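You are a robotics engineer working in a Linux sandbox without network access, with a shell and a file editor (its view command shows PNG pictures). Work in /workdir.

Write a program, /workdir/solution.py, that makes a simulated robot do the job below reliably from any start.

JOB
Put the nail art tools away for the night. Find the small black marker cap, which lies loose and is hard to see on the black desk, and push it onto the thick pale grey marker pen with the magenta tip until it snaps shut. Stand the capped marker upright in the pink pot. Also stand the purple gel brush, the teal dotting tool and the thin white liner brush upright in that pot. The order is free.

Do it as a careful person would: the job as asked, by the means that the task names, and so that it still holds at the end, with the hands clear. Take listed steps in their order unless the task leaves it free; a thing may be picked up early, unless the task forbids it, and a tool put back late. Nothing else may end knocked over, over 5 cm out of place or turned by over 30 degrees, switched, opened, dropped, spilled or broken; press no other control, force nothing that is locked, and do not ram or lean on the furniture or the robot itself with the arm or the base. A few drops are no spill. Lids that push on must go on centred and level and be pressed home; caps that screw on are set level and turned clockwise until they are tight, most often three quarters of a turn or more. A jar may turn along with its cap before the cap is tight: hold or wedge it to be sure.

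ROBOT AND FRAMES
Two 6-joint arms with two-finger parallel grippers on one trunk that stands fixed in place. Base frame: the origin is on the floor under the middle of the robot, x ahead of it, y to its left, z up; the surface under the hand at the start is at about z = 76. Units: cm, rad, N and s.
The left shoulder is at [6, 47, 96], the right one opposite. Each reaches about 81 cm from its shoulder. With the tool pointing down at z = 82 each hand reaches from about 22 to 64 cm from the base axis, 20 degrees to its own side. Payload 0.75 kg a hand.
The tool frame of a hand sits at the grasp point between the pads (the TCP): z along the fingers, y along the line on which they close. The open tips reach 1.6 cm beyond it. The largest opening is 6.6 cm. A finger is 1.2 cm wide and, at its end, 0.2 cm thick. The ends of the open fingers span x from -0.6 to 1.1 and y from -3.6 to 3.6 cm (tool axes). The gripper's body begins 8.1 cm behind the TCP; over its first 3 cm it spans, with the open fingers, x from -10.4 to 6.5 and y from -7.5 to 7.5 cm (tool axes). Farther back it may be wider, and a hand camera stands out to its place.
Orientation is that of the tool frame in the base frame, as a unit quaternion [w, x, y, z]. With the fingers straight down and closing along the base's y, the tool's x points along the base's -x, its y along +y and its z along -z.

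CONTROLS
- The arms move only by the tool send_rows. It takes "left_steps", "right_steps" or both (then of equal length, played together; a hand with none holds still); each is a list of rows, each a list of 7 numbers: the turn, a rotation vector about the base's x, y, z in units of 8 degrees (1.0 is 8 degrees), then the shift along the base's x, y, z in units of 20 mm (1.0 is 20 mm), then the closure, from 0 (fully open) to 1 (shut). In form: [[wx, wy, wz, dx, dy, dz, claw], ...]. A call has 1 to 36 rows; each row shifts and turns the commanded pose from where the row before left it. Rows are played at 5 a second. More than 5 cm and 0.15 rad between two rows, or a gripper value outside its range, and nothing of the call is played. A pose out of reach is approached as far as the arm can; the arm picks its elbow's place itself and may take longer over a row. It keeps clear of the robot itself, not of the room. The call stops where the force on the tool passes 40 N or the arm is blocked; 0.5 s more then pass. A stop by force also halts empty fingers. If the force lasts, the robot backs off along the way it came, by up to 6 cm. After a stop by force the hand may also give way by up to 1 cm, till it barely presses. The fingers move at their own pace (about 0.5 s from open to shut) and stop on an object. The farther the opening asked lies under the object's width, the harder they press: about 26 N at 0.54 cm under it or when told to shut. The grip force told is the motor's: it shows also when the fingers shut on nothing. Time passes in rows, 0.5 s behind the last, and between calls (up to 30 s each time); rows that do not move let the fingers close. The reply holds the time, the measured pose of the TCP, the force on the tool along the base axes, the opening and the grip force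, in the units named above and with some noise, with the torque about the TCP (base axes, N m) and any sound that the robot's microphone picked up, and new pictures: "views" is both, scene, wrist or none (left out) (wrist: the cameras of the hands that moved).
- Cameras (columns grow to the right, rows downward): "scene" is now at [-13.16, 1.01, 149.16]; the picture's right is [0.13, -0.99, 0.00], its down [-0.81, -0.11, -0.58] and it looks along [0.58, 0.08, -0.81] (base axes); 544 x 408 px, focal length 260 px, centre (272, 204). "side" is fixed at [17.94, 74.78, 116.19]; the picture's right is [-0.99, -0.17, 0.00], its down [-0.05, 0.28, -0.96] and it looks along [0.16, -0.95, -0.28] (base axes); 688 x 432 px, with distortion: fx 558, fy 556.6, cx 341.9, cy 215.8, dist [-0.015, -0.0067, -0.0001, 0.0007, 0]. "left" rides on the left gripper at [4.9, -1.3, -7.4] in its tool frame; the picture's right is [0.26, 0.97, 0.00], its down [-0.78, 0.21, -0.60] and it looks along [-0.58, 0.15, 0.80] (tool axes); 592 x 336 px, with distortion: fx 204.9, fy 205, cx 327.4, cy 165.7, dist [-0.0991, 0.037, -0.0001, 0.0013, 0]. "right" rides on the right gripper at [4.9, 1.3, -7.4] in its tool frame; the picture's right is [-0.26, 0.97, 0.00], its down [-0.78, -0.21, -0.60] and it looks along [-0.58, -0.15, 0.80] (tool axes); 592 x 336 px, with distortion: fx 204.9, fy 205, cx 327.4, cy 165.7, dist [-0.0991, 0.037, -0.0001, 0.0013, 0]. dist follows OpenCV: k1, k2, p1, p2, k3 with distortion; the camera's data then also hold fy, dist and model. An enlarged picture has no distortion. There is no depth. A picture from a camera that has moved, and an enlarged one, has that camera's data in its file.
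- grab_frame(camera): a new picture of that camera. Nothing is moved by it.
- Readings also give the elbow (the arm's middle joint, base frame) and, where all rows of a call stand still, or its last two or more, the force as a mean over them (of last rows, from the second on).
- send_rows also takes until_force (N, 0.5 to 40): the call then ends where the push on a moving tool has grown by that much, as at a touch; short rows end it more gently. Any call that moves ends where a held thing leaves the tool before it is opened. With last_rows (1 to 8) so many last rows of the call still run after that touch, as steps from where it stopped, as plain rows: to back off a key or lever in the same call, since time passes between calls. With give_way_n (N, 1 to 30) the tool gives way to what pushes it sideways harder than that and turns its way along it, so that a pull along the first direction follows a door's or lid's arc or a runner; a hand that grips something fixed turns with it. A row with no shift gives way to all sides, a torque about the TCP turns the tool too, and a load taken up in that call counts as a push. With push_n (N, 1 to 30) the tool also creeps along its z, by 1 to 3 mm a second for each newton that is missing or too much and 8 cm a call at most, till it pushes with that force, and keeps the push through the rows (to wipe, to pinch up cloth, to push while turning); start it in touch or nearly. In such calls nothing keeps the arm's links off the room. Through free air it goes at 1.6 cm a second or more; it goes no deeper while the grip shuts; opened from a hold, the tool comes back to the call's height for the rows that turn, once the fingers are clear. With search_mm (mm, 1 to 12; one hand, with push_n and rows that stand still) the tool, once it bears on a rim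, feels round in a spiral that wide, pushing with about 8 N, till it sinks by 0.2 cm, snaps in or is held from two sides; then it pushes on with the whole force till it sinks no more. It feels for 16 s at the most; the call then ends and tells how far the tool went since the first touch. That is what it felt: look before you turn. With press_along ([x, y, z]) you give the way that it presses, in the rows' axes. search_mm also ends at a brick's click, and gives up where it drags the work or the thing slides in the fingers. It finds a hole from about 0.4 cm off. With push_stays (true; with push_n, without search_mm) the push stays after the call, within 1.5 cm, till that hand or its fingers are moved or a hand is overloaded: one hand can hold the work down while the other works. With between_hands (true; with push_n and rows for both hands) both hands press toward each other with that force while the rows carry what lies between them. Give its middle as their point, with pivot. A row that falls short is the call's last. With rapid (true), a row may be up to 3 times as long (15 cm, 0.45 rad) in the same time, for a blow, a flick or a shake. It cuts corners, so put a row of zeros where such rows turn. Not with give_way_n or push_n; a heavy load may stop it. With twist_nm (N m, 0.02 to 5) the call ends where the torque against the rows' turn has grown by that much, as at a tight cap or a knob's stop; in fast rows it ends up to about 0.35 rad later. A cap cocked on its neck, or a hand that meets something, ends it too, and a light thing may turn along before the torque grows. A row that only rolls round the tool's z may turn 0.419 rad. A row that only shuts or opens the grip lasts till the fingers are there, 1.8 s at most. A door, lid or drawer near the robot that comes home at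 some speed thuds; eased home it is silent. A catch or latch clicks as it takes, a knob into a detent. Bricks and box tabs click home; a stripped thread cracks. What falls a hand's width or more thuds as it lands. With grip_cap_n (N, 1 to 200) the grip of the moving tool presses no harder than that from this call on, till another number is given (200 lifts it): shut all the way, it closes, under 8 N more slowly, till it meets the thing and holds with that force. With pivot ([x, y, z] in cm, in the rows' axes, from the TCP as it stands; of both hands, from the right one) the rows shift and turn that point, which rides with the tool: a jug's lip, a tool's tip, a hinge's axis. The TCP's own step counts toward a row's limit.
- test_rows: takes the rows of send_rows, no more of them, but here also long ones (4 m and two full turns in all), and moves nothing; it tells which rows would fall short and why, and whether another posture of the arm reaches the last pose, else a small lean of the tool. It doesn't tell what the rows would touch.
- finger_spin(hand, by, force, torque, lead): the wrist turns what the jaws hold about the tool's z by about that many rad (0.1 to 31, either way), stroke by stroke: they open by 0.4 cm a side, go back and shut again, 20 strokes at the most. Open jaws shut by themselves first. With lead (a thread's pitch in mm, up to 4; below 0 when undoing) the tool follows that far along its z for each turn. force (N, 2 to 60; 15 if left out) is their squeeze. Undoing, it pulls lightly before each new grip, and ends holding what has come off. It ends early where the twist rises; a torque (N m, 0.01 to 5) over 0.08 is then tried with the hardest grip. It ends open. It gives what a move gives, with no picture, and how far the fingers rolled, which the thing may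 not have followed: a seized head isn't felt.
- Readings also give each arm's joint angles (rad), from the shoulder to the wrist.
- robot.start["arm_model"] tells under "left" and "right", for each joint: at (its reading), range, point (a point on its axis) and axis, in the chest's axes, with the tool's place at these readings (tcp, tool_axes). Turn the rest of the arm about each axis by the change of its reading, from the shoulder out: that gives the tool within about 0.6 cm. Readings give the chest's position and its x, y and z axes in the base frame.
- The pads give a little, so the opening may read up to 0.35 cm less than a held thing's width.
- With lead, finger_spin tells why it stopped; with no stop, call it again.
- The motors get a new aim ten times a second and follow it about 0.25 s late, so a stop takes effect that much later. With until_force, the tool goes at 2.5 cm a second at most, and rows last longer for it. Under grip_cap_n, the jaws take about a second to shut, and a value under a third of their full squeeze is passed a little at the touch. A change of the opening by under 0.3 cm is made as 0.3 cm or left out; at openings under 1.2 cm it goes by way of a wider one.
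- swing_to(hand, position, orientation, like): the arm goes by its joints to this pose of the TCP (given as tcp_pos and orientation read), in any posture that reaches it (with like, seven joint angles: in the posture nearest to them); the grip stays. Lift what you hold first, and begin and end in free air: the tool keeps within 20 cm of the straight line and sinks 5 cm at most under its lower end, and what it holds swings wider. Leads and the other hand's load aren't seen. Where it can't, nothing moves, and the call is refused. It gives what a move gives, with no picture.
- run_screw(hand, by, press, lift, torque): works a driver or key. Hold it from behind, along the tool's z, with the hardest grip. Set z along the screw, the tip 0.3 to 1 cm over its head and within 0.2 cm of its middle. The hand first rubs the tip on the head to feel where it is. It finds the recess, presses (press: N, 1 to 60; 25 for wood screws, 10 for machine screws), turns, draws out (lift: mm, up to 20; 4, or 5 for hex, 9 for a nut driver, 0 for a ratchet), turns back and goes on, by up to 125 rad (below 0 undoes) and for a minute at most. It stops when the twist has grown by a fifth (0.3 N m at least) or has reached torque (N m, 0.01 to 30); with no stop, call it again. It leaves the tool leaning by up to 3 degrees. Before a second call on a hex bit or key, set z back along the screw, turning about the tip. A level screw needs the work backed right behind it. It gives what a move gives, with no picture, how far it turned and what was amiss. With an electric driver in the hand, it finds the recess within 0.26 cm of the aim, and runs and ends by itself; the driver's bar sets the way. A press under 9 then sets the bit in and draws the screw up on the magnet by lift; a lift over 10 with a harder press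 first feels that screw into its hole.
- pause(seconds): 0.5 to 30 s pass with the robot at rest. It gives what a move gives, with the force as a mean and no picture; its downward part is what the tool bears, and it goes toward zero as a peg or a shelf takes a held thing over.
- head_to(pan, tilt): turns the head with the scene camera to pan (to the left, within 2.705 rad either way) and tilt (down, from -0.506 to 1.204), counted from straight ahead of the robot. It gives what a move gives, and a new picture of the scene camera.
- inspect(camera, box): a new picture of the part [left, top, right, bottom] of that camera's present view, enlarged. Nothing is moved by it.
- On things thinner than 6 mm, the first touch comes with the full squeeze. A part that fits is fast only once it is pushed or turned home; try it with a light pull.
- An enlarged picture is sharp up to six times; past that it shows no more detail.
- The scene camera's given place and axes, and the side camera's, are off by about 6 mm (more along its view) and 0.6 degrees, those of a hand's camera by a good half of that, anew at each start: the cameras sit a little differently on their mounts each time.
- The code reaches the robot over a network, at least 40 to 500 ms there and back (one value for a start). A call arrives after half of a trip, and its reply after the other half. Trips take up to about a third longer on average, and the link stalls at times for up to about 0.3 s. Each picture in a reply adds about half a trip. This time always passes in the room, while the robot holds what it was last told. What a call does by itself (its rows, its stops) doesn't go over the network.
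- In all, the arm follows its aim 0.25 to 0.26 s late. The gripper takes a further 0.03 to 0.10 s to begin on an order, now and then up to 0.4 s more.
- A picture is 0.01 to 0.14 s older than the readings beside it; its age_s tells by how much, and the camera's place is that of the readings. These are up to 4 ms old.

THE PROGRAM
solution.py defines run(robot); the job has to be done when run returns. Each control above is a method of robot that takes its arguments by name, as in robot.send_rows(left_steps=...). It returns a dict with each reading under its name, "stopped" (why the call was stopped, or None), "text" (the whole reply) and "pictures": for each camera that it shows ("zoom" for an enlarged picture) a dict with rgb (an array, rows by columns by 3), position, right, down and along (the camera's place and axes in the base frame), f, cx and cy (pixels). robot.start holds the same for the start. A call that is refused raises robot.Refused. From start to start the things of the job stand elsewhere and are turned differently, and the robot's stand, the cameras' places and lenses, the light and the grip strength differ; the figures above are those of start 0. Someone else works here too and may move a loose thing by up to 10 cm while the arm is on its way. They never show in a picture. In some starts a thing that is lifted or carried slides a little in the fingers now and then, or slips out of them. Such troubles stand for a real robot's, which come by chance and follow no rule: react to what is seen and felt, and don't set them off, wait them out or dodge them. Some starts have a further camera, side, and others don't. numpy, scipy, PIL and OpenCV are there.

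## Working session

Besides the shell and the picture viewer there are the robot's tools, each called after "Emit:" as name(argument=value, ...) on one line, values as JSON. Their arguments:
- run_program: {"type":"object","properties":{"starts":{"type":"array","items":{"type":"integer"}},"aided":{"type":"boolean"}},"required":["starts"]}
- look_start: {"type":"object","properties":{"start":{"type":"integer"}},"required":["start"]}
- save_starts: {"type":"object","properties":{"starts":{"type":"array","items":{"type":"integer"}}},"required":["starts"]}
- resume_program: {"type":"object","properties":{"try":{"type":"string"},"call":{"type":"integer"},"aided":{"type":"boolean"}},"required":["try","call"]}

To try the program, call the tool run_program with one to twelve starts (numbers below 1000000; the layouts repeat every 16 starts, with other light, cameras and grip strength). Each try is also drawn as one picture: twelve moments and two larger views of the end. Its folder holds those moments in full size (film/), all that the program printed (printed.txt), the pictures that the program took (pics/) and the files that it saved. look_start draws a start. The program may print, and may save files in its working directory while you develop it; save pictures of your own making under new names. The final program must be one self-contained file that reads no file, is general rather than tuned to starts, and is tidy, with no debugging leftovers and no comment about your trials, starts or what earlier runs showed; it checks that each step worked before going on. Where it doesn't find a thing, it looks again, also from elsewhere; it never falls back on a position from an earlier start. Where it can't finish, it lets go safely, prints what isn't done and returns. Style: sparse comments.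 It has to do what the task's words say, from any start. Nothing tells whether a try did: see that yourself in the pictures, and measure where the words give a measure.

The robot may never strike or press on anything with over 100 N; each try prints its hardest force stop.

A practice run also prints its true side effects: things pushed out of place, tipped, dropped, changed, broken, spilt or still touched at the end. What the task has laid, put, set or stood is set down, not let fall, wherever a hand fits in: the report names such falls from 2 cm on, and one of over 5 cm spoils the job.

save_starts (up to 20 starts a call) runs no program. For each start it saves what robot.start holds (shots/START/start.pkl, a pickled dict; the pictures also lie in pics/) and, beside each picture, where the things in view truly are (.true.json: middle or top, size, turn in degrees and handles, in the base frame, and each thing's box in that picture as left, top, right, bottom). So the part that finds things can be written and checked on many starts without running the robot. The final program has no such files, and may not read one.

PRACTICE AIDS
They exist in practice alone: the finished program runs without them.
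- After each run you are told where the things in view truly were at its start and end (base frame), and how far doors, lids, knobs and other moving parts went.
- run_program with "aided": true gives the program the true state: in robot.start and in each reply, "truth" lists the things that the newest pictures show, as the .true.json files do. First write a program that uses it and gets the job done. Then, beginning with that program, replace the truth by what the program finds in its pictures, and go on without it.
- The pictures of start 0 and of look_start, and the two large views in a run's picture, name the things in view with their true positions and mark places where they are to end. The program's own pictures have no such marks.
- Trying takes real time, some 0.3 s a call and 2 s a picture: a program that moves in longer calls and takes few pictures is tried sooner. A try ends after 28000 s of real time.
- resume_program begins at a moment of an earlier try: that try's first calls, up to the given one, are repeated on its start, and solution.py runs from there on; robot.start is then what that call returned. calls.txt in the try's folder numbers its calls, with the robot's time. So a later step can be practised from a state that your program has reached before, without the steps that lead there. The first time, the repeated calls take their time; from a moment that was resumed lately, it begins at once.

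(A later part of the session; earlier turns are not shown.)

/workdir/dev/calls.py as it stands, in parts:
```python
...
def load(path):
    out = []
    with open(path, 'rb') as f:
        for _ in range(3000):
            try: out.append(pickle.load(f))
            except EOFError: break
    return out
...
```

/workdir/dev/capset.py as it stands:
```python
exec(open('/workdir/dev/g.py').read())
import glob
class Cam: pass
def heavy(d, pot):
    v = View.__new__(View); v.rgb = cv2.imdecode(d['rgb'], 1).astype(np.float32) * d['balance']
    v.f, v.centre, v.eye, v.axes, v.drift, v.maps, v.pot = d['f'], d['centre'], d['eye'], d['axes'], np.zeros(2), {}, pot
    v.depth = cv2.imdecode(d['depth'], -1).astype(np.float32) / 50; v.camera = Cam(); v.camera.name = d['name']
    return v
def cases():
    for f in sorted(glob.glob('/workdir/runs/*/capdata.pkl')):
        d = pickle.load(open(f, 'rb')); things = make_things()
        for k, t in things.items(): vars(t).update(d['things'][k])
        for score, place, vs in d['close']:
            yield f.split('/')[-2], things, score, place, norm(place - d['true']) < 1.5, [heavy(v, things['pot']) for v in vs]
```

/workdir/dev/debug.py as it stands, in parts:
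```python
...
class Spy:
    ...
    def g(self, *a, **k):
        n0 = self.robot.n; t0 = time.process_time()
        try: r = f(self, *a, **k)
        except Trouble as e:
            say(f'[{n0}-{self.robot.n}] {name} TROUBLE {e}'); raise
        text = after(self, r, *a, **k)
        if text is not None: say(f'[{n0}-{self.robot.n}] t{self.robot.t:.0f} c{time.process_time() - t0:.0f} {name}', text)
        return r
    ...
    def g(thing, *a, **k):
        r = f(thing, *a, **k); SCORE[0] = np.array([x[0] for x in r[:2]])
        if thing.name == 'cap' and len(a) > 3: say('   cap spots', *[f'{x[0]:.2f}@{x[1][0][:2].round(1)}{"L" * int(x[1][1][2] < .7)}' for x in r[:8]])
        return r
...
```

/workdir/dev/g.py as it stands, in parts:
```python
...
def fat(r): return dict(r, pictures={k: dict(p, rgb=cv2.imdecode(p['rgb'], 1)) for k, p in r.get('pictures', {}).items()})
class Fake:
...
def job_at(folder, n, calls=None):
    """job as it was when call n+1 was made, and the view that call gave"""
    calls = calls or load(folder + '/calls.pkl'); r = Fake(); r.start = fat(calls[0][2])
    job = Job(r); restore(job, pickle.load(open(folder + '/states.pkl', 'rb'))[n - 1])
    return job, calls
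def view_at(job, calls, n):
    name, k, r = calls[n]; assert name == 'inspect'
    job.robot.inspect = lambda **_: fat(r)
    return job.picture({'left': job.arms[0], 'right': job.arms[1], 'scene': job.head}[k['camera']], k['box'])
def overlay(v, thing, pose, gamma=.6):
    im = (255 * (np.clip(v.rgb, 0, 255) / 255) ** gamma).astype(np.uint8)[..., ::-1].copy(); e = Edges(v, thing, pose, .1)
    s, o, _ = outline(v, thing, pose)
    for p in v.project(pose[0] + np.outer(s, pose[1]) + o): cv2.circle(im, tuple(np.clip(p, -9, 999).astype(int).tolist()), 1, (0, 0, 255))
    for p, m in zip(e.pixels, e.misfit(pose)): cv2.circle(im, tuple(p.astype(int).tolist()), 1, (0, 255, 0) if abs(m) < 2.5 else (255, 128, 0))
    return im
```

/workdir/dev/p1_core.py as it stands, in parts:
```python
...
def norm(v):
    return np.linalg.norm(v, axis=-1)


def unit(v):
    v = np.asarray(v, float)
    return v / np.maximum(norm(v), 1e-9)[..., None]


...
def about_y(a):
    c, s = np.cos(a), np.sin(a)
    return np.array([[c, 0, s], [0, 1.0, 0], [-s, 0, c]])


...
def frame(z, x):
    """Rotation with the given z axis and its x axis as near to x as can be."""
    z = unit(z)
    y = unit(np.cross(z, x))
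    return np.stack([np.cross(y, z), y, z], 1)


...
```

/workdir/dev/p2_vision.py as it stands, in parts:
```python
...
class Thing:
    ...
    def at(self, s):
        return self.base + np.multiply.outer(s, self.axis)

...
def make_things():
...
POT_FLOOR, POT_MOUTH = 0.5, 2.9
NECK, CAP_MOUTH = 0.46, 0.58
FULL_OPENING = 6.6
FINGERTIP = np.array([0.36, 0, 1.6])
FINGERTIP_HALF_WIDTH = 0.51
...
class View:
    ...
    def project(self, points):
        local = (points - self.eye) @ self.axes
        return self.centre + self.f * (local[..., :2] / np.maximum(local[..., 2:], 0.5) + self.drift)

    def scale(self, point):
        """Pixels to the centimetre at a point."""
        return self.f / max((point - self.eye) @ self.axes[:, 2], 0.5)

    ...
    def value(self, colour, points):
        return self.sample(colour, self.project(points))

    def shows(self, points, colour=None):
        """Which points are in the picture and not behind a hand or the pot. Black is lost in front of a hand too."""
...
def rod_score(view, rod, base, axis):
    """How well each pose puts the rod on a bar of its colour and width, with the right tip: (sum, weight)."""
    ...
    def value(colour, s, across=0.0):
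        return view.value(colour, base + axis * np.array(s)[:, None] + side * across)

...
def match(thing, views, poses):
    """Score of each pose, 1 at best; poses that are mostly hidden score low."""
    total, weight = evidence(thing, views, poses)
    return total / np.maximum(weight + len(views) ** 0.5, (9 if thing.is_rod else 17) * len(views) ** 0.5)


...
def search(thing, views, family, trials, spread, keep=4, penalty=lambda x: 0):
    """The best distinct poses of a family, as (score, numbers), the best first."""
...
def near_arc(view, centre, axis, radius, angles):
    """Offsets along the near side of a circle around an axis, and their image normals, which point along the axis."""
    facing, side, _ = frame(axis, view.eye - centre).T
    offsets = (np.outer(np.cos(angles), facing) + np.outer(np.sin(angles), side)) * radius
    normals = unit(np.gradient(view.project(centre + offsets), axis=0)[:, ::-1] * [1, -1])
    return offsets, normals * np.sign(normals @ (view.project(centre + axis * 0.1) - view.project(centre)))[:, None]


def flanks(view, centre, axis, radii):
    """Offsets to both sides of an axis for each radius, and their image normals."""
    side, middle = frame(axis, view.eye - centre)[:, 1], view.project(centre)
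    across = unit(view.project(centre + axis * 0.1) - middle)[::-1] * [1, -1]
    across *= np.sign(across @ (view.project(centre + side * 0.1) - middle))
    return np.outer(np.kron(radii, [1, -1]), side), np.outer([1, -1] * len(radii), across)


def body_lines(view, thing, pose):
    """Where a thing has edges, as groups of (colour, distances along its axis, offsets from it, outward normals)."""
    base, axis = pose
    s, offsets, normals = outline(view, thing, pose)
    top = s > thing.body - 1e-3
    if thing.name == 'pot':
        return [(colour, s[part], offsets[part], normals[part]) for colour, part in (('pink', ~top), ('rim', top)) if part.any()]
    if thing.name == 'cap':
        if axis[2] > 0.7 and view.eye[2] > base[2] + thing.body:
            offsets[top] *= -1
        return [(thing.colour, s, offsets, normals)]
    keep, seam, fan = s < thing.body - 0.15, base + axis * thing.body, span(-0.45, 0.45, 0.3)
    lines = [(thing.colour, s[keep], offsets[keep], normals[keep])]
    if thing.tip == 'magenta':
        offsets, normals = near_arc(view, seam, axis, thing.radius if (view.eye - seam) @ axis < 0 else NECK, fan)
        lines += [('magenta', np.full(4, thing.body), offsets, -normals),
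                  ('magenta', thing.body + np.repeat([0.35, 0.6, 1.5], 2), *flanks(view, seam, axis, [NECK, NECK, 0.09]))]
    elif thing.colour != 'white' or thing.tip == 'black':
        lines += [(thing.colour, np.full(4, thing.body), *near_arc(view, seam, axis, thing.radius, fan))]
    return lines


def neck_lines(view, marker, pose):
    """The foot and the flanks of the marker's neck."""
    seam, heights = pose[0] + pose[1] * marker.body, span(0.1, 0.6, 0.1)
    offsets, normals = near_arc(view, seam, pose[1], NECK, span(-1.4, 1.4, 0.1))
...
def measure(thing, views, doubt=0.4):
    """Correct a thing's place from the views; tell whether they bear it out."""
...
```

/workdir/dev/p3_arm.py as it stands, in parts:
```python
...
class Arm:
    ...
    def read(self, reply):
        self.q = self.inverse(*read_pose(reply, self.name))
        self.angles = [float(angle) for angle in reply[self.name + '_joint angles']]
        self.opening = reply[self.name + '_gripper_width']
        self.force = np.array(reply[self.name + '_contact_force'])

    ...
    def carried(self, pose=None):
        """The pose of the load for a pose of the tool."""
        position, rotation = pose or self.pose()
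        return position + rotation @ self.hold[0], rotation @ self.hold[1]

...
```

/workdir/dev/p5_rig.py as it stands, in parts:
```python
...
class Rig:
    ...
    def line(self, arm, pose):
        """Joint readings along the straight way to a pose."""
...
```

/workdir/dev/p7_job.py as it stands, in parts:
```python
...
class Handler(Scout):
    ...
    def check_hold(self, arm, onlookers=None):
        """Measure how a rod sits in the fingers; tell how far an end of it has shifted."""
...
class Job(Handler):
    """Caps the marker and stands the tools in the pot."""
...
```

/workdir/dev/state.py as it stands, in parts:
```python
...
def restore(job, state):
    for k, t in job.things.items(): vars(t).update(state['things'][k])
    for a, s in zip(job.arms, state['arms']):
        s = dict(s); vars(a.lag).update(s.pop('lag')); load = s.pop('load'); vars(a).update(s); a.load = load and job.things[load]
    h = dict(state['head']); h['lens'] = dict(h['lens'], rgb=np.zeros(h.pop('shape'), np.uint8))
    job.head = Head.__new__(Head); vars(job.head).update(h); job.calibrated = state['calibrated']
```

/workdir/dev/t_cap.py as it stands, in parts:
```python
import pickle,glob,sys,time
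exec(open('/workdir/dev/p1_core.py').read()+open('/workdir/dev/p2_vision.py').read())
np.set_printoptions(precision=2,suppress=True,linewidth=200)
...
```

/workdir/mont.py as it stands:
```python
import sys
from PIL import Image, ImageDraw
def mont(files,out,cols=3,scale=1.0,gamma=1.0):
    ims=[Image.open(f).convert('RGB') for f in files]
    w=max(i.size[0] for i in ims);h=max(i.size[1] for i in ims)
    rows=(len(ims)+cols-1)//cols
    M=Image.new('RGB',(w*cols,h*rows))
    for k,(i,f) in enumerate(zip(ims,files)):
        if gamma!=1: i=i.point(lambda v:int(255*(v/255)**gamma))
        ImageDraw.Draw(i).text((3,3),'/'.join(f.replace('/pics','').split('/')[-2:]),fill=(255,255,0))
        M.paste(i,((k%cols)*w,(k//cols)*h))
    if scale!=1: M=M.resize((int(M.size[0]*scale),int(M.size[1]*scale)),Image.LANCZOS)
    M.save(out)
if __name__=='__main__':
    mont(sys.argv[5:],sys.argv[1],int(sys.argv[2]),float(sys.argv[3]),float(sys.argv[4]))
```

View /workdir/v/m.png

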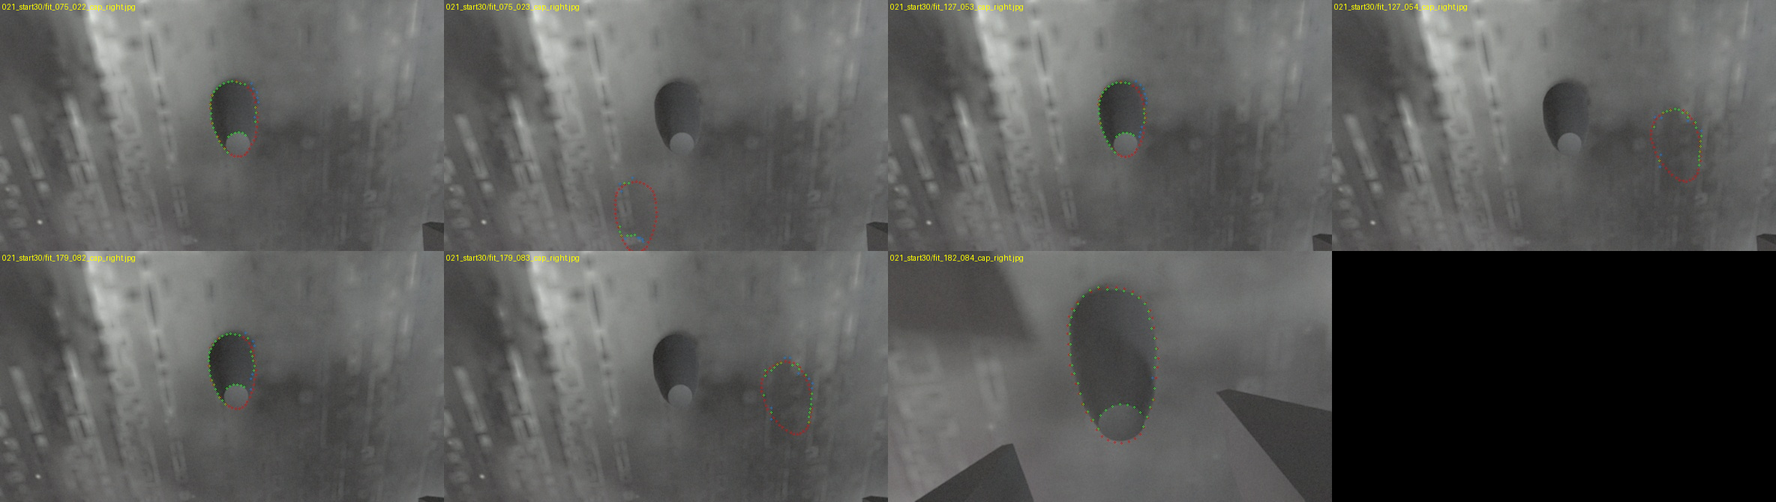

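```bash
cd /workdir && R=runs/021_start30; sed -n 205,235p $R/dev.txt | cut -c1-200; cat > /tmp/a.py <<'E'
exec(open('/workdir/dev/g.py').read())
F='runs/021_start30'; calls=load(F+'/calls.pkl')
for n in range(312,324):
    name,k,r=calls[n]
    if name!='inspect': print(n,name,len(k.get('right_steps',[])),r['right_tcp_pos'],r['right_contact_force'],r['right_gripper_width'],r['right_joint angles'])
E
python3 /tmp/a.py
```

```text
[294-296] t575 c0 let_go right potted
[301-301] t582 c0 locate True [0.7 0.7] pot [50.2  -7.24 79.75] ax [0. 0. 1.] d [-0.4   0.36 -0.05] tilt 0
[301-301] t582 c0 locate_in_pot True [0.7  0.68] marker [51.51 -7.71 81.9 ] ax [ 0.47 -0.07  0.88] d [-0.99  0.29 -0.3 ] tilt 17 butt [-1.61 -0.04] lean 29
[301-301] t582 c0 locate_in_pot True [0.79 0.54] gel brush [51.54 -5.25 83.37] ax [0.12 0.22 0.97] d [-0.26  0.15 -0.03] tilt 13 butt [0.47 0.44] lean 15
[301-301] t582 c0 locate_in_pot True [0.81 0.81] dotting tool [49.11 -5.18 83.53] ax [-0.15  0.2   0.97] d [-0.39  0.22  0.03] tilt 14 butt [-0.03  0.64] lean 14
[302-302] t582 c0 locate True [0.82 0.46] pot [49.98 -7.3  79.75] ax [0. 0. 1.] d [-0.62  0.3  -0.05] tilt 0
[302-302] t582 c0 slots left 100 cost 6.3 point [ 0.91 -0.26 -0.33] axis [-0.1  -0.18  0.98]
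[302-302] t582 c1 slots right 207 cost 4.1 point [ 0.94  0.07 -0.33] axis [-0.04 -0.2   0.98]
[304-305] t595 c0 settle tol 0.5 r dp [-0.11 -0.05 -0.4 ] dr 0.003 F [ 0 -1 -9]
[306-306] t595 c0 locate True [0.68 0.67] liner brush [45.38  7.36 76.4 ] ax [-1. -0.  0.] d [-0.32  0.36  0.  ] tilt 90
[308-309] t602 c0 settle tol 0.25 r dp [-0.05  0.03 -0.09] dr 0.009 F [-16 -25   3]
[311-318] t612 c0 settle tol 0.15 r dp [0.11 0.11 0.29] dr 0.009 F [-12 -22  12]
  STOP 319 stopped in row 2 (right hand): the force on the tool passed its limit at 40 N (the readings are from after the stop); the commanded pose is now the measured one
[318-319] t613 c0 grip right 0 -> 1.08
[302-320] t616 c0 take right liner brush [45.09  7.4  79.36] ax [-1.   -0.01  0.01] d [-0.51  0.4  -0.04] tilt 90 grasp [ 9.2   0.38 -0.3 ] hold [-8.04 -0.    5.  ] [ 0.93 -0.   -0.37]
[320-320] t616 c1 slots right 206 cost 4.2 point [ 0.94  0.07 -0.33] axis [-0.04 -0.2   0.98]
[322-323] t627 c0 settle tol 0.5 r dp [-0.02  0.14  0.24] dr 0.014 F [2 3 6]
    fit liner brush share 0.59 x [0.05 0.65 0.16 0.25 0.06] [-4.  5.] [0. 0.]
    fit liner brush share 0.52 x [-0.38  0.07  0.01  0.01 -0.  ] [-2. -3.] [0. 0.]
    fit liner brush share 0.59 x [0.05 0.65 0.16 0.25 0.06] [-4.  5.] [0. 0.]
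[325-326] t627 c0 check_hold 2.07 liner brush [49.34 -9.4  92.67] ax [-0.27 -0.26  0.93] d [-0.46  0.2   0.37] tilt 12 hold [-7.14 -0.35  6.33] [ 0.81  0.06 -0.59]
    fit pot share 0.58 x [-0.   -0.18]
[326-326] t627 c0 locate True [0.76 0.6 ] pot [50.49 -7.18 79.75] ax [0. 0. 1.] d [-0.11  0.42 -0.05] tilt 0
[326-326] t627 c0 slots right 206 cost 4.1 point [ 0.3   0.86 -0.41] axis [-0.04 -0.2   0.98]
[328-329] t642 c0 settle tol 0.5 r dp [ 0.46 -0.2   0.01] dr 0.018 F [-14  -6   4]
    fit liner brush share 0.67 x [-0.88 -0.28 -0.05 -0.28 -0.04] [-2.  0.] [-2.  1.]
    fit liner brush share 0.38 x [ 0.49  0.15 -0.14 -0.01 -0.03] [0. 4.] [-2.  3.]
    fit liner brush share 0.67 x [-0.88 -0.28 -0.05 -0.28 -0.04] [-2.  0.] [-2.  1.]
[331-332] t642 c0 check_hold 2.22 liner brush [50.6  -9.55 91.52] ax [0.01 0.07 1.  ] d [-0.3   0.15 -0.48] tilt 4 hold [-8.85 -0.12  4.93] [ 0.94  0.02 -0.34]
    fit pot share 0.53 x [-0.04 -0.15]
[332-332] t642 c0 locate True [0.78 0.5 ] pot [50.21 -7.38 79.75] ax [0. 0. 1.] d [-0.39  0.22 -0.05] tilt 0
312 send_rows 2 [43.48, 6.79, 78.17] [5.4, 11.1, 11.8] 2.26 [1.018, 1.025, 0.0, 0.913, -0.269, 0.763, 1.21]
313 send_rows 2 [43.48, 6.79, 78.17] [-0.2, 0.4, 13.8] 2.26 [1.018, 1.025, 0.0, 0.915, -0.269, 0.761, 1.21]
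314 send_rows 2 [43.48, 6.79, 78.17] [-0.9, 0.1, 12.4] 2.26 [1.018, 1.023, 0.0, 0.915, -0.269, 0.761, 1.21]
315 send_rows 2 [43.48, 6.79, 78.17] [-1.7, -1.4, 14.5] 2.26 [1.019, 1.023, 0.0, 0.915, -0.269, 0.761, 1.21]
316 send_rows 2 [43.46, 6.85, 78.18] [-8.1, -12.8, 12.4] 2.23 [1.019, 1.025, 0.0, 0.915, -0.269, 0.757, 1.21]
317 send_rows 2 [43.5, 6.93, 78.17] [-10.3, -16.4, 12.0] 2.2 [1.016, 1.025, 0.0, 0.915, -0.26, 0.752, 1.204]
318 send_rows 2 [43.5, 6.91, 78.17] [-11.9, -22.0, 11.9] 2.17 [1.016, 1.026, 0.0, 0.909, -0.258, 0.757, 1.204]
319 send_rows 5 [43.44, 6.87, 78.02] [-7.2, -11.8, 0.8] 1.08 [1.018, 1.03, 0.0, 0.908, -0.258, 0.764, 1.204]
320 send_rows 7 [43.34, 6.77, 80.96] [-0.8, 0.2, -9.1] 0.68 [1.018, 0.988, 0.0, 0.881, -0.237, 0.846, 1.171]
321 send_rows 36 [43.11, -16.29, 98.31] [-7.4, -12.1, 1.2] 0.68 [1.023, 0.208, 0.0, 2.005, -1.534, 0.906, -0.822]
322 send_rows 5 [47.87, -9.64, 95.05] [-10.0, -11.3, 2.4] 0.68 [0.997, 0.464, 0.0, 1.74, -1.616, 0.84, -0.86]
323 send_rows 2 [47.79, -9.62, 94.45] [2.2, 2.8, 6.0] 0.68 [0.997, 0.476, 0.0, 1.773, -1.717, 0.845, -0.744]
```

```bash
cd /workdir && grep -h "settle tol 0.15" runs/019_*/dev.txt runs/021_*/dev.txt | python3 -c "
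import sys,re
rows=[]
for l in sys.stdin:
    a,b=map(int,re.match(r'\[(\d+)-(\d+)\]',l).groups()); dp=[float(v) for v in re.search(r'dp \[(.*?)\]',l).group(1).split()]; F=[int(v) for v in re.search(r'F \[(.*?)\]',l).group(1).split()]
    rows.append((b-a,dp[2],F[2]))
rows.sort(); print(len(rows)); print(' '.join(f'{n}:{z:+.2f}/{f}' for n,z,f in rows if n>0)); print('first go:',' '.join(f'{z:+.2f}/{f}' for n,z,f in rows if n==0))
"; grep -c . /dev/null; grep -h "grasp \[" runs/019_*/dev.txt runs/021_*/dev.txt | sed -E 's/.*take (left|right) ([a-z]+).*grasp (\[[^]]*\]).*/\1 \2 \3/' | tr -s ' ' | sort | uniq -c | sort -k3,3 -k1,1nr | awk '{printf "%s; ", $0}' | tr -s ' '
```

```text
71
1:-0.03/5 1:-0.02/0 1:-0.01/0 1:-0.00/1 1:+0.00/5 1:+0.01/-2 1:+0.01/4 1:+0.03/10 1:+0.05/0 1:+0.07/-2 1:+0.07/-1 1:+0.08/5 1:+0.12/5 2:+0.02/0 2:+0.04/-3 2:+0.07/-1 2:+0.13/12 3:-0.05/-2 3:+0.08/-4 4:+0.05/0 5:+0.12/5 6:+0.14/28 7:+0.12/19 7:+0.20/13 7:+0.24/16 7:+0.29/12
first go: -0.06/4 -0.06/6 -0.05/5 -0.05/7 -0.03/5 -0.03/5 -0.03/6 -0.03/7 -0.02/5 -0.02/6 -0.02/6 -0.02/9 -0.01/5 -0.01/5 -0.01/5 -0.01/6 +0.00/6 +0.00/8 +0.01/5 +0.01/6 +0.01/6 +0.01/7 +0.02/5 +0.02/6 +0.02/6 +0.02/8 +0.03/5 +0.03/5 +0.03/10 +0.03/13 +0.04/6 +0.04/7 +0.04/8 +0.05/7 +0.06/5 +0.06/5 +0.06/6 +0.06/6 +0.07/8 +0.08/5 +0.09/9 +0.10/11 +0.11/6 +0.11/6 +0.13/11
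0
 3 right cap [5.93 0.25]; 2 right cap [0. 0.55]; 2 right cap [1.75 0.25]; 1 right cap [0. 0.25]; 1 right cap [0. 0.4]; 1 right cap [0.7 0.25]; 1 right cap [1.4 0.4]; 1 right cap [1.4 0.55]; 1 right cap [1.75 0.4 ]; 5 right dotting [9.2 0.3 0.05]; 4 right dotting [9.2 0.22 0.05]; 2 right dotting [9.2 0.22 0.1 ]; 1 right dotting [9.2 0.3 0. ]; 1 right dotting [9.2 0.3 0.1]; 1 right dotting [9.2 0.38 0.05]; 4 left gel [ 9.2 0.22 -0.05]; 3 left gel [ 9.2 0.3 -0.05]; 3 left gel [9.2 0.3 0. ]; 2 left gel [9.2 0.22 0. ]; 1 right gel [ 9.2 0.3 -0.05]; 1 right gel [9.2 0.3 0. ]; 7 left liner [ 9.2 0.38 -0.05]; 2 left liner [ 9.2 0.38 -0.1 ]; 2 left liner [9.2 0.38 0. ]; 2 right liner [ 9.2 0.38 -0.3 ]; 1 right liner [ 9.2 0.38 -0.25]; 5 left marker [8.2 0.44 0. ]; 4 left marker [8.2 0.44 0.15]; 3 left marker [8.2 0.44 0.05]; 1 left marker [ 8.2 0.44 -0.05]; 1 left marker [8.2 0.44 0.1 ]; 1 left marker [8.2 0.44 0.3 ]; 1 right marker [ 8.2 0.44 -0.1 ]; 
```

```bash
cd /workdir && R=runs/021_start30; sed -n 236,256p $R/dev.txt | grep -v "pot \[" | cut -c1-190; python3 mont.py v/m.png 3 0.9 1 $(ls $R/fit_326_*lin* $R/fit_332_*lin* | head -6)
```

```text
[332-332] t642 c1 slots right 208 cost 3.7 point [ 0.95  0.06 -0.3 ] axis [-0.04 -0.2   0.98]
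[334-336] t659 c0 settle tol 0.5 r dp [0.04 0.02 0.01] dr 0.007 F [ 9 16 -6]
    fit liner brush share 0.36 x [-1.77 -0.22  0.1  -0.08  0.04] [0. 2.] [0. 0.]
    fit liner brush share 0.48 x [-0.56 -0.08  0.06  0.03  0.01] [ 2. -3.] [0. 0.]
[338-339] t659 c0 check_hold 0.69 liner brush [50.03 -9.46 91.81] ax [-0.07 -0.21  0.98] d [-0.37  0.54 -0.89] tilt 12 hold [-9.22 -0.14  5.51] [ 0.93  0.03 -0.38]
[340-341] t663 c0 settle tol 0.25 r dp [ 0.05 -0.13 -0.03] dr 0.009 F [ 3  6 -9]
[342-344] t668 c0 settle tol 0.25 r dp [-0.02 -0.04 -0.05] dr 0.002 F [ -8 -12   6]
[345-345] t669 c0 settle tol 0.25 r dp [-0.01 -0.06  0.01] dr 0.005 F [ -6 -10   7]
[347-349] t675 c0 let_go right potted
[355-355] t683 c0 locate_in_pot True [0.72 0.68] marker [51.55 -7.72 81.9 ] ax [ 0.47 -0.07  0.88] d [-0.95  0.18 -0.3 ] tilt 17 butt [-1.56 -0.02] lean 29
[355-355] t683 c0 locate_in_pot True [0.74 0.75] gel brush [51.32 -5.13 83.35] ax [0.15 0.22 0.96] d [-0.48  0.27 -0.05] tilt 13 butt [0.06 0.6 ] lean 15
[355-355] t683 c0 locate_in_pot True [0.72 0.8 ] dotting tool [49.04 -5.26 83.52] ax [-0.16  0.19  0.97] d [-0.36  0.24  0.02] tilt 14 butt [0.   0.61] lean 14
[355-355] t683 c0 locate_in_pot True [0.49 0.46] liner brush [48.79 -9.57 83.57] ax [-0.17 -0.18  0.97] d [-0.51  0.13  0.07] tilt 16 butt [-0.14 -1.  ] lean 14
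calls 355 time 683.0 cpu 55.366800593
```

View /workdir/v/m.png

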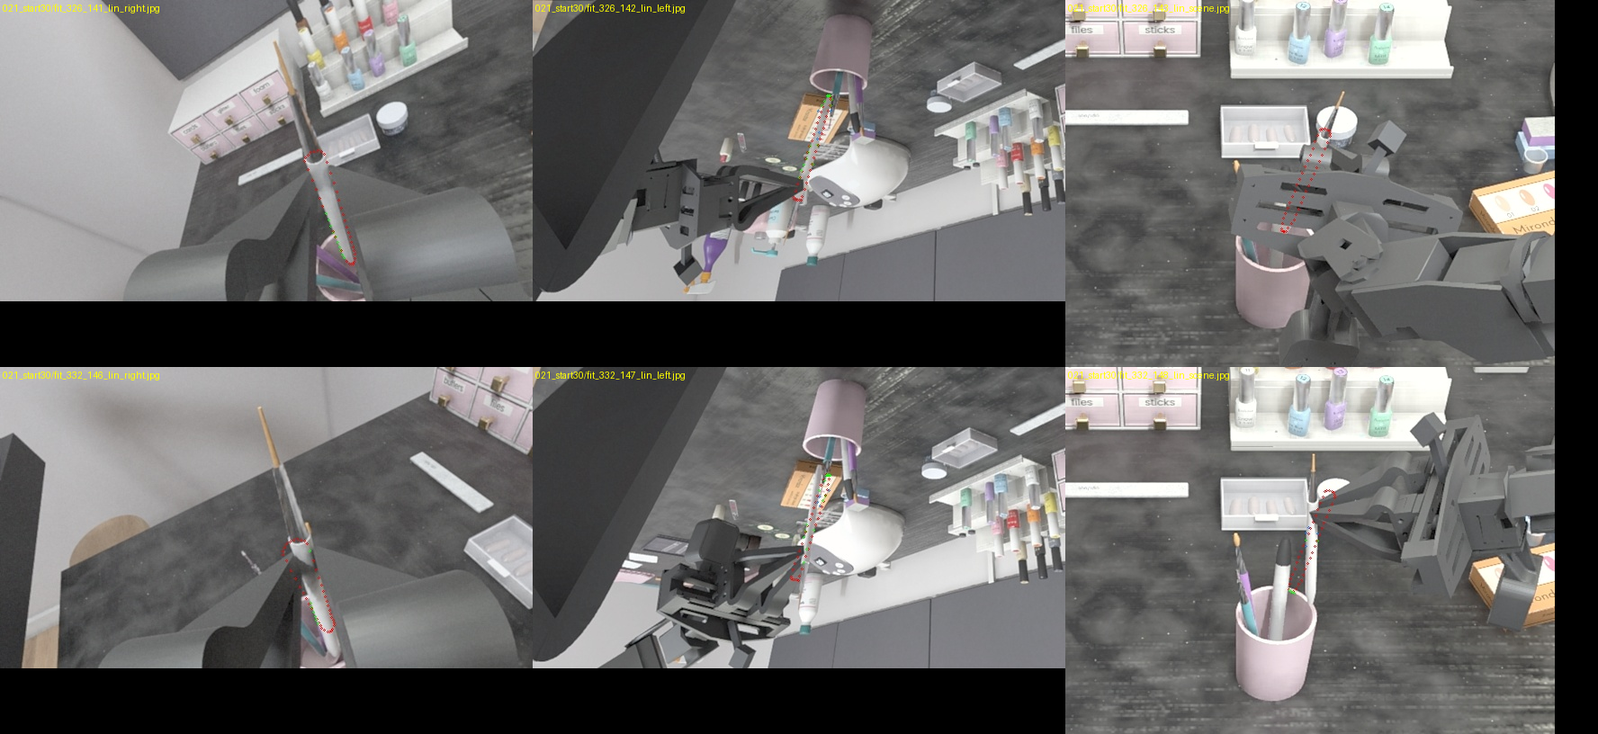

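```bash
cd /workdir && cat > dev/holdset.py <<'E'
exec(open('/workdir/dev/g.py').read())
import glob, re
NAMES = {'marker': 'marker pen', 'cap': 'marker cap', 'pot': 'brush pot'}
def hold_cases(pattern):
    """(name, job, arm, own view, onlookers, true centre less the calibration's offset, true tilt)"""
    for F in sorted(sum((glob.glob('/workdir/runs/' + p) for p in pattern.split()), [])):
        text = open(F + '/dev.txt').read(); calls = load(F + '/calls.pkl'); states = pickle.load(open(F + '/states.pkl', 'rb'))
        offs = [[float(v) for v in m.split()] for m in re.findall(r'^(?:marker|gel|dotting|liner).* d \[(.*?)\]', text, re.M)]
        off = np.median(offs, 0)
        for a, b in re.findall(r'\[(\d+)-(\d+)\] t\d+ c\d+ check_hold', text):
            a, b = int(a), int(b); r = Fake(); r.start = fat(calls[0][2]); job = Job(r); restore(job, states[b - 1])
            arm = job.arms[calls[b][1]['camera'] == 'right']
            views = [view_at(job, calls, n) for n in (b, b - 2, b - 1)]
            t = [t for n in range(b - 2, b + 1) for t in calls[n][2].get('truth', []) if t['name'] == NAMES.get(arm.load.name, arm.load.name)]
            if t: yield f'{F[14:]}@{b}', job, arm, views, np.array(t[-1]['centre']) + off, t[-1]['tilt']
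def run_cases(cases, show=.45):
    E = []
    for name, job, arm, views, c, tilt in cases:
        rod = arm.load; hold, pose = arm.hold, rod.pose
        def err(): return np.r_[rod.at(rod.length / 2) - c, np.degrees(np.arccos(rod.axis[2])) - tilt]
        e0 = err(); job.look = lambda *a: views[0]
        for v in views: v.drift = np.zeros(2)
        moved = job.check_hold(arm, views[1:]); e1 = err(); E.append((norm(e0[:3]), norm(e1[:3]), abs(e0[3]), abs(e1[3])))
        if max(E[-1][:2]) > show or max(E[-1][2:]) > 3.5: print(name, rod.name[:5], e0, '->', e1, f'{moved:.2f}')
        arm.hold, rod.pose = hold, pose
    E = np.array(E); print(len(E), 'mean', E.mean(0), '90%', np.percentile(E, 90, 0), 'max', E.max(0))
E
cat > /tmp/a.py <<'E'
exec(open('/workdir/dev/holdset.py').read())
run_cases(hold_cases('019_* 021_*'))
E
time timeout 560 python3 /tmp/a.py
```

```text
019_start20@121 marke [0.   0.2  0.31 0.04] -> [-0.01  0.15  0.48 -0.73] 0.20
021_start25@204 liner [-0.14 -0.15 -0.25  0.09] -> [ 0.01 -0.12 -0.74  0.71] 0.53
021_start29@121 marke [ 0.39 -0.11  0.08 -0.04] -> [0.22 0.15 0.4  0.28] 0.48
021_start30@326 liner [0.01 0.04 0.29 0.35] -> [-0.22 -0.04  0.37 10.09] 2.07
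021_start30@332 liner [-0.06 -0.12  0.36  7.84] -> [-0.06 -0.09 -0.48  0.16] 2.22
021_start30@339 liner [-0.31  0.22 -0.34 -0.1 ] -> [-0.13  0.3  -0.89  0.75] 0.69
021_start31@223 liner [ -0.94  -0.15  -0.08 -10.43] -> [ 0.11  0.02 -1.46 -0.93] 2.96
021_start31@227 liner [-0.12 -0.03 -1.35 -1.22] -> [-0.02 -0.01 -1.71  0.87] 0.54
92 mean [0.24 0.26 0.6  0.55] 90% [0.37 0.39 0.97 1.12] max [ 1.36  1.71 10.43 10.09]
real	0m35.972s
user	0m35.592s
sys	0m0.363s
```

```bash
cd /workdir && cat > /tmp/a.py <<'E'
exec(open('/workdir/dev/holdset.py').read())
ims=[]
for F in ('runs/021_start25','runs/021_start28','runs/019_start20'):
    calls=load(F+'/calls.pkl'); text=open(F+'/dev.txt').read(); row=[]
    for name in ('gel brush','liner brush','dotting tool'):
        n=int(re.findall(r'\[(\d+)-\d+\] t\d+ c\d+ locate True \[.*?\] '+name,text)[-1])
        job,_=job_at(F,n,calls); v=view_at(job,calls,n); rod=job.things[name]; measure(rod,[v])
        side=frame(rod.axis,v.eye-rod.at(13))[:,1]; s=np.arange(9.5,15.5,.01); a=np.arange(-.6,.6,.01)
        P=v.project(rod.base+s[None,:,None]*rod.axis+a[:,None,None]*side).astype(np.float32)-.5
        im=cv2.remap((255*(np.clip(v.rgb,0,255)/255)**.7).astype(np.uint8)[...,::-1].copy(),P[...,0],P[...,1],cv2.INTER_LINEAR)
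        for k in range(10,16): cv2.line(im,(int((k-9.5)*100),0),(int((k-9.5)*100),15),(0,255,0))
        row.append(im)
        t=v.value('tan',rod.at(s)); on=s[t>.4]
        if len(on): print(name,on.min().round(2),on.max().round(2),t.max().round(2))
    ims.append(np.hstack(row))
cv2.imwrite('v/a.png',np.vstack(ims))
E
timeout 200 python3 /tmp/a.py
```

```text
gel brush 13.11 14.03 0.97
gel brush 13.12 13.9 0.95
```

View /workdir/v/a.png

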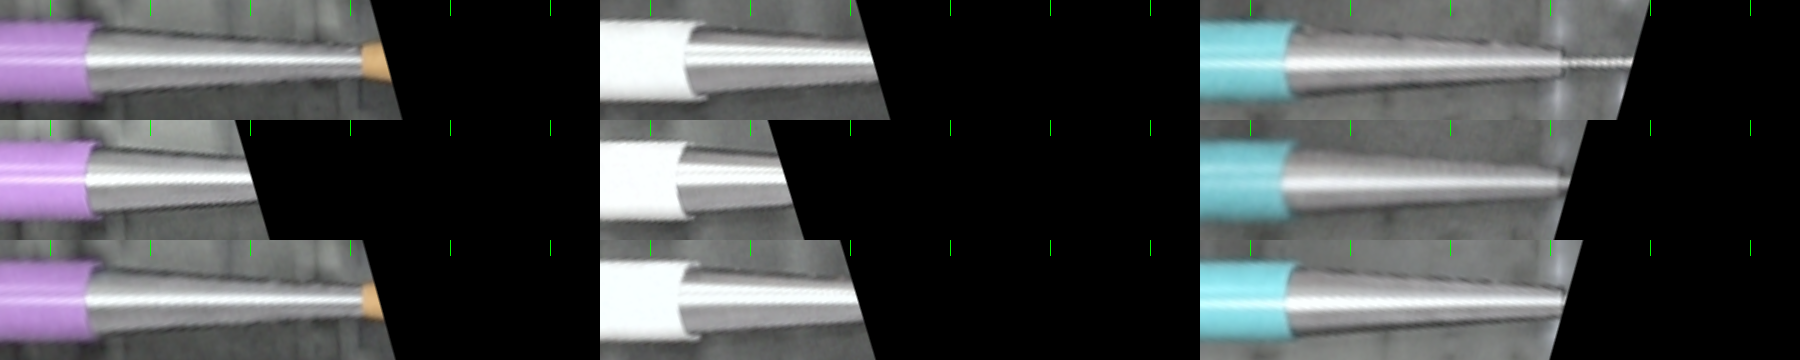

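```bash
cd /workdir && cat > /tmp/a.py <<'E'
exec(open('/workdir/dev/capset.py').read())
ims=[]
for f in ('020_start25','020_start13'):
    d=pickle.load(open(f'runs/{f}/capdata.pkl','rb')); things=make_things()
    for k,t in things.items(): vars(t).update(d['things'][k])
    vs=[heavy(v,things['pot']) for v in d['overviews']]
    for name in ('gel brush','liner brush'):
        rod=things[name]; ok=sorted([v for v in vs if v.shows(rod.at(np.array([9,15.]))).all()],key=lambda v:-v.scale(rod.at(13))*norm(np.cross(unit(v.eye-rod.at(13)),rod.axis)))[:3]; row=[]
        for v in ok:
            side=frame(rod.axis,v.eye-rod.at(13))[:,1]; s=np.arange(9.5,15.5,.01); a=np.arange(-.5,.5,.01)
            P=v.project(rod.base+s[None,:,None]*rod.axis+a[:,None,None]*side).astype(np.float32)-.5
            im=cv2.remap((255*(np.clip(v.rgb,0,255)/255)**.7).astype(np.uint8)[...,::-1].copy(),P[...,0],P[...,1],cv2.INTER_LINEAR)
            for k in range(10,16): cv2.line(im,(int((k-9.5)*100),0),(int((k-9.5)*100),15),(0,255,0))
            row.append(im); t=np.max([v.value('tan',rod.at(s)+side*o) for o in (-.1,-.05,0,.05,.1)],0); on=s[t>.35]
            if len(on): print(name,on.min().round(2),on.max().round(2),t.max().round(2),end='; ')
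        ims.append(np.hstack(row))
cv2.imwrite('v/a.png',np.vstack(ims))
E
timeout 200 python3 /tmp/a.py
```

```text
gel brush 13.05 14.22 0.94; gel brush 13.18 14.23 0.9; gel brush 13.19 14.26 0.87; liner brush 13.18 14.38 0.64; liner brush 13.16 14.47 0.65; liner brush 13.04 14.6 0.77; gel brush 13.02 14.21 0.95; gel brush 13.12 14.14 0.84; gel brush 13.16 14.29 0.86; liner brush 13.08 14.31 0.63; liner brush 13.01 14.55 0.79; liner brush 13.0 14.58 0.79; 
```

View /workdir/v/a.png

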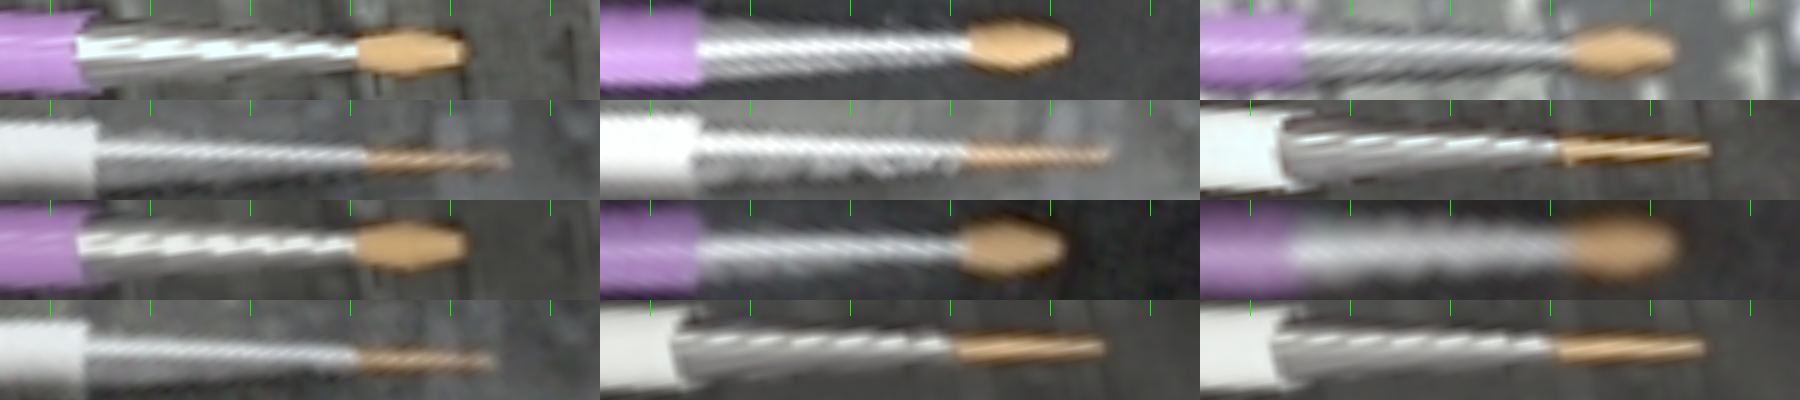

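```bash
cd /workdir && cat >> dev/holdset.py <<'E'
def perturbed(cases, n=2, only=None):
    rng = np.random.default_rng(5); E = {}
    for name, job, arm, views, c, tilt in cases:
        rod = arm.load
        if only and only not in rod.name: continue
        hold0 = arm.hold; job.look = lambda *a: views[0]
        if name in ('021_start30@332', '021_start30@339'): hold0 = np.array([-8.3, 0, 5.0]), np.array([.93, 0, -.37])
        if name == '021_start31@227': hold0 = hold0[0] + hold0[1] * 1.4, hold0[1]
        for k in range(n + 1):
            base, axis = hold0; along = (FINGERTIP - base) @ axis
            slide, rot = (rng.uniform(-1.3, 1.3), rng.uniform(-.3, .3)) if k else (0, 0)
            a2 = about_y(rot) @ axis; arm.hold = base + axis * along - a2 * (along + slide), a2; rod.pose = arm.carried()
            for v in views: v.drift = np.zeros(2)
            job.check_hold(arm, views[1:]); e = np.r_[rod.at(rod.length / 2) - c, np.degrees(np.arccos(rod.axis[2])) - tilt]
            E.setdefault((rod.name, k > 0), []).append((norm(e[:3]), abs(e[3]), name))
    for key, v in sorted(E.items()):
        a = np.array([x[:2] for x in v]); print(key, len(v), 'mean', a.mean(0), 'bad', [(x[2][4:], round(float(x[0]), 1), round(float(x[1]))) for x in v if x[0] > .6 or x[1] > 4])
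E
cat > /tmp/a.py <<'E'
exec(open('/workdir/dev/holdset.py').read())
perturbed(hold_cases('019_* 021_*'),2,sys.argv[1] if len(sys.argv)>1 else None)
E
timeout 280 python3 /tmp/a.py
python3 - <<'E'
import sys; sys.path.insert(0,'dev'); from ed import *
sub('p2_vision.py','''        lines += [(thing.colour, np.full(4, thing.body), *near_arc(view, seam, axis, thing.radius, fan))]
''','''        lines += [(thing.colour, np.full(4, thing.body), *near_arc(view, seam, axis, thing.radius, fan))]
    else:
        root = base + axis * HAIR_ROOT
        offsets, normals = near_arc(view, root, axis, HAIR, fan)
        lines += [('tan', np.full(4, HAIR_ROOT), offsets, -normals), ('tan', np.full(4, thing.length), offsets / 2, normals),
                  ('tan', HAIR_ROOT + np.repeat([0.3, 0.6, 0.9], 2), *flanks(view, root, axis, [HAIR] * 3))]
''')
sub('p2_vision.py','NECK, CAP_MOUTH = 0.46, 0.58\n','NECK, CAP_MOUTH = 0.46, 0.58\nHAIR, HAIR_ROOT = 0.09, 13.1\n')
E
timeout 280 python3 /tmp/a.py liner
```

```text
('dotting tool', False) 14 mean [0.22 0.34] bad []
('dotting tool', True) 28 mean [0.31 0.43] bad []
('gel brush', False) 14 mean [0.18 0.37] bad []
('gel brush', True) 28 mean [0.19 0.45] bad []
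('liner brush', False) 17 mean [0.39 1.29] bad [('start25@204', 0.8, 1), ('start30@326', 0.4, 10), ('start31@223', 1.5, 1)]
('liner brush', True) 34 mean [0.94 2.24] bad [('start17@141', 3.1, 0), ('start22@225', 0.7, 0), ('start25@204', 0.9, 15), ('start25@204', 2.7, 2), ('start26@237', 1.3, 3), ('start29@248', 3.0, 1), ('start30@326', 2.7, 10), ('start30@326', 2.6, 11), ('start30@339', 2.8, 9), ('start30@339', 0.7, 1), ('start31@223', 1.9, 9), ('start31@223', 1.5, 1), ('start31@227', 0.9, 1)]
('marker', False) 47 mean [0.2  0.43] bad []
('marker', True) 94 mean [0.23 0.55] bad [('start29@121', 1.0, 5), ('start29@155', 0.8, 1), ('start29@155', 1.5, 4)]
('liner brush', False) 17 mean [0.35 1.08] bad [('start18@240', 0.7, 0), ('start31@223', 1.0, 10)]
('liner brush', True) 34 mean [0.63 1.96] bad [('start17@141', 0.7, 5), ('start18@240', 1.1, 1), ('start22@225', 0.7, 0), ('start22@225', 0.8, 1), ('start25@204', 0.8, 0), ('start26@237', 1.0, 7), ('start28@208', 0.6, 1), ('start30@326', 1.1, 10), ('start30@326', 1.4, 6), ('start30@339', 2.8, 10), ('start31@223', 1.1, 6), ('start31@223', 1.2, 7), ('start31@227', 0.9, 1)]
```

```bash
cd /workdir && cat > /tmp/a.py <<'E'
exec(open('/workdir/dev/holdset.py').read())
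import pickle
ims=[]
for name,job,arm,views,c,tilt in hold_cases('019_start18 021_start31 021_start26 021_start25'):
    if arm.load.name!='liner brush': continue
    job.look=lambda *a: views[0]; job.check_hold(arm,views[1:]); rod=arm.load
    row=[]
    for v in views:
        im=overlay(v,rod,rod.pose,.8); p=v.project(rod.at(14.6)); cv2.circle(im,(int(p[0]),int(p[1])),4,(0,255,255)); 
        im[v.depth<500]=im[v.depth<500]*[1,.8,.8]
        row.append(cv2.resize(im,(int(im.shape[1]*300/im.shape[0]),300)))
    print(name,[rod_score(v,rod,rod.base[None],rod.axis[None]) for v in views])
    ims.append(np.hstack(row))
cv2.imwrite('v/a.png',np.vstack(ims))
E
timeout 280 python3 /tmp/a.py | sed 's/array//g; s/, dtype=float32//g'
```

```text
019_start18@240 [(([0.55]), ([6])), (([9.16]), ([12])), (([6.48]), ([11]))]
021_start25@204 [(([2.33]), ([6])), (([5.82]), ([12])), (([1.64]), ([3]))]
021_start26@237 [(([0.91]), ([5])), (([3.28]), ([12])), (([2.2]), ([4]))]
021_start31@223 [(([-0.88]), ([5])), (([-1.06]), ([12])), (([-0.01]), ([2]))]
021_start31@227 [(([1.49]), ([5])), (([3.61]), ([12])), (([0.]), ([0]))]
```

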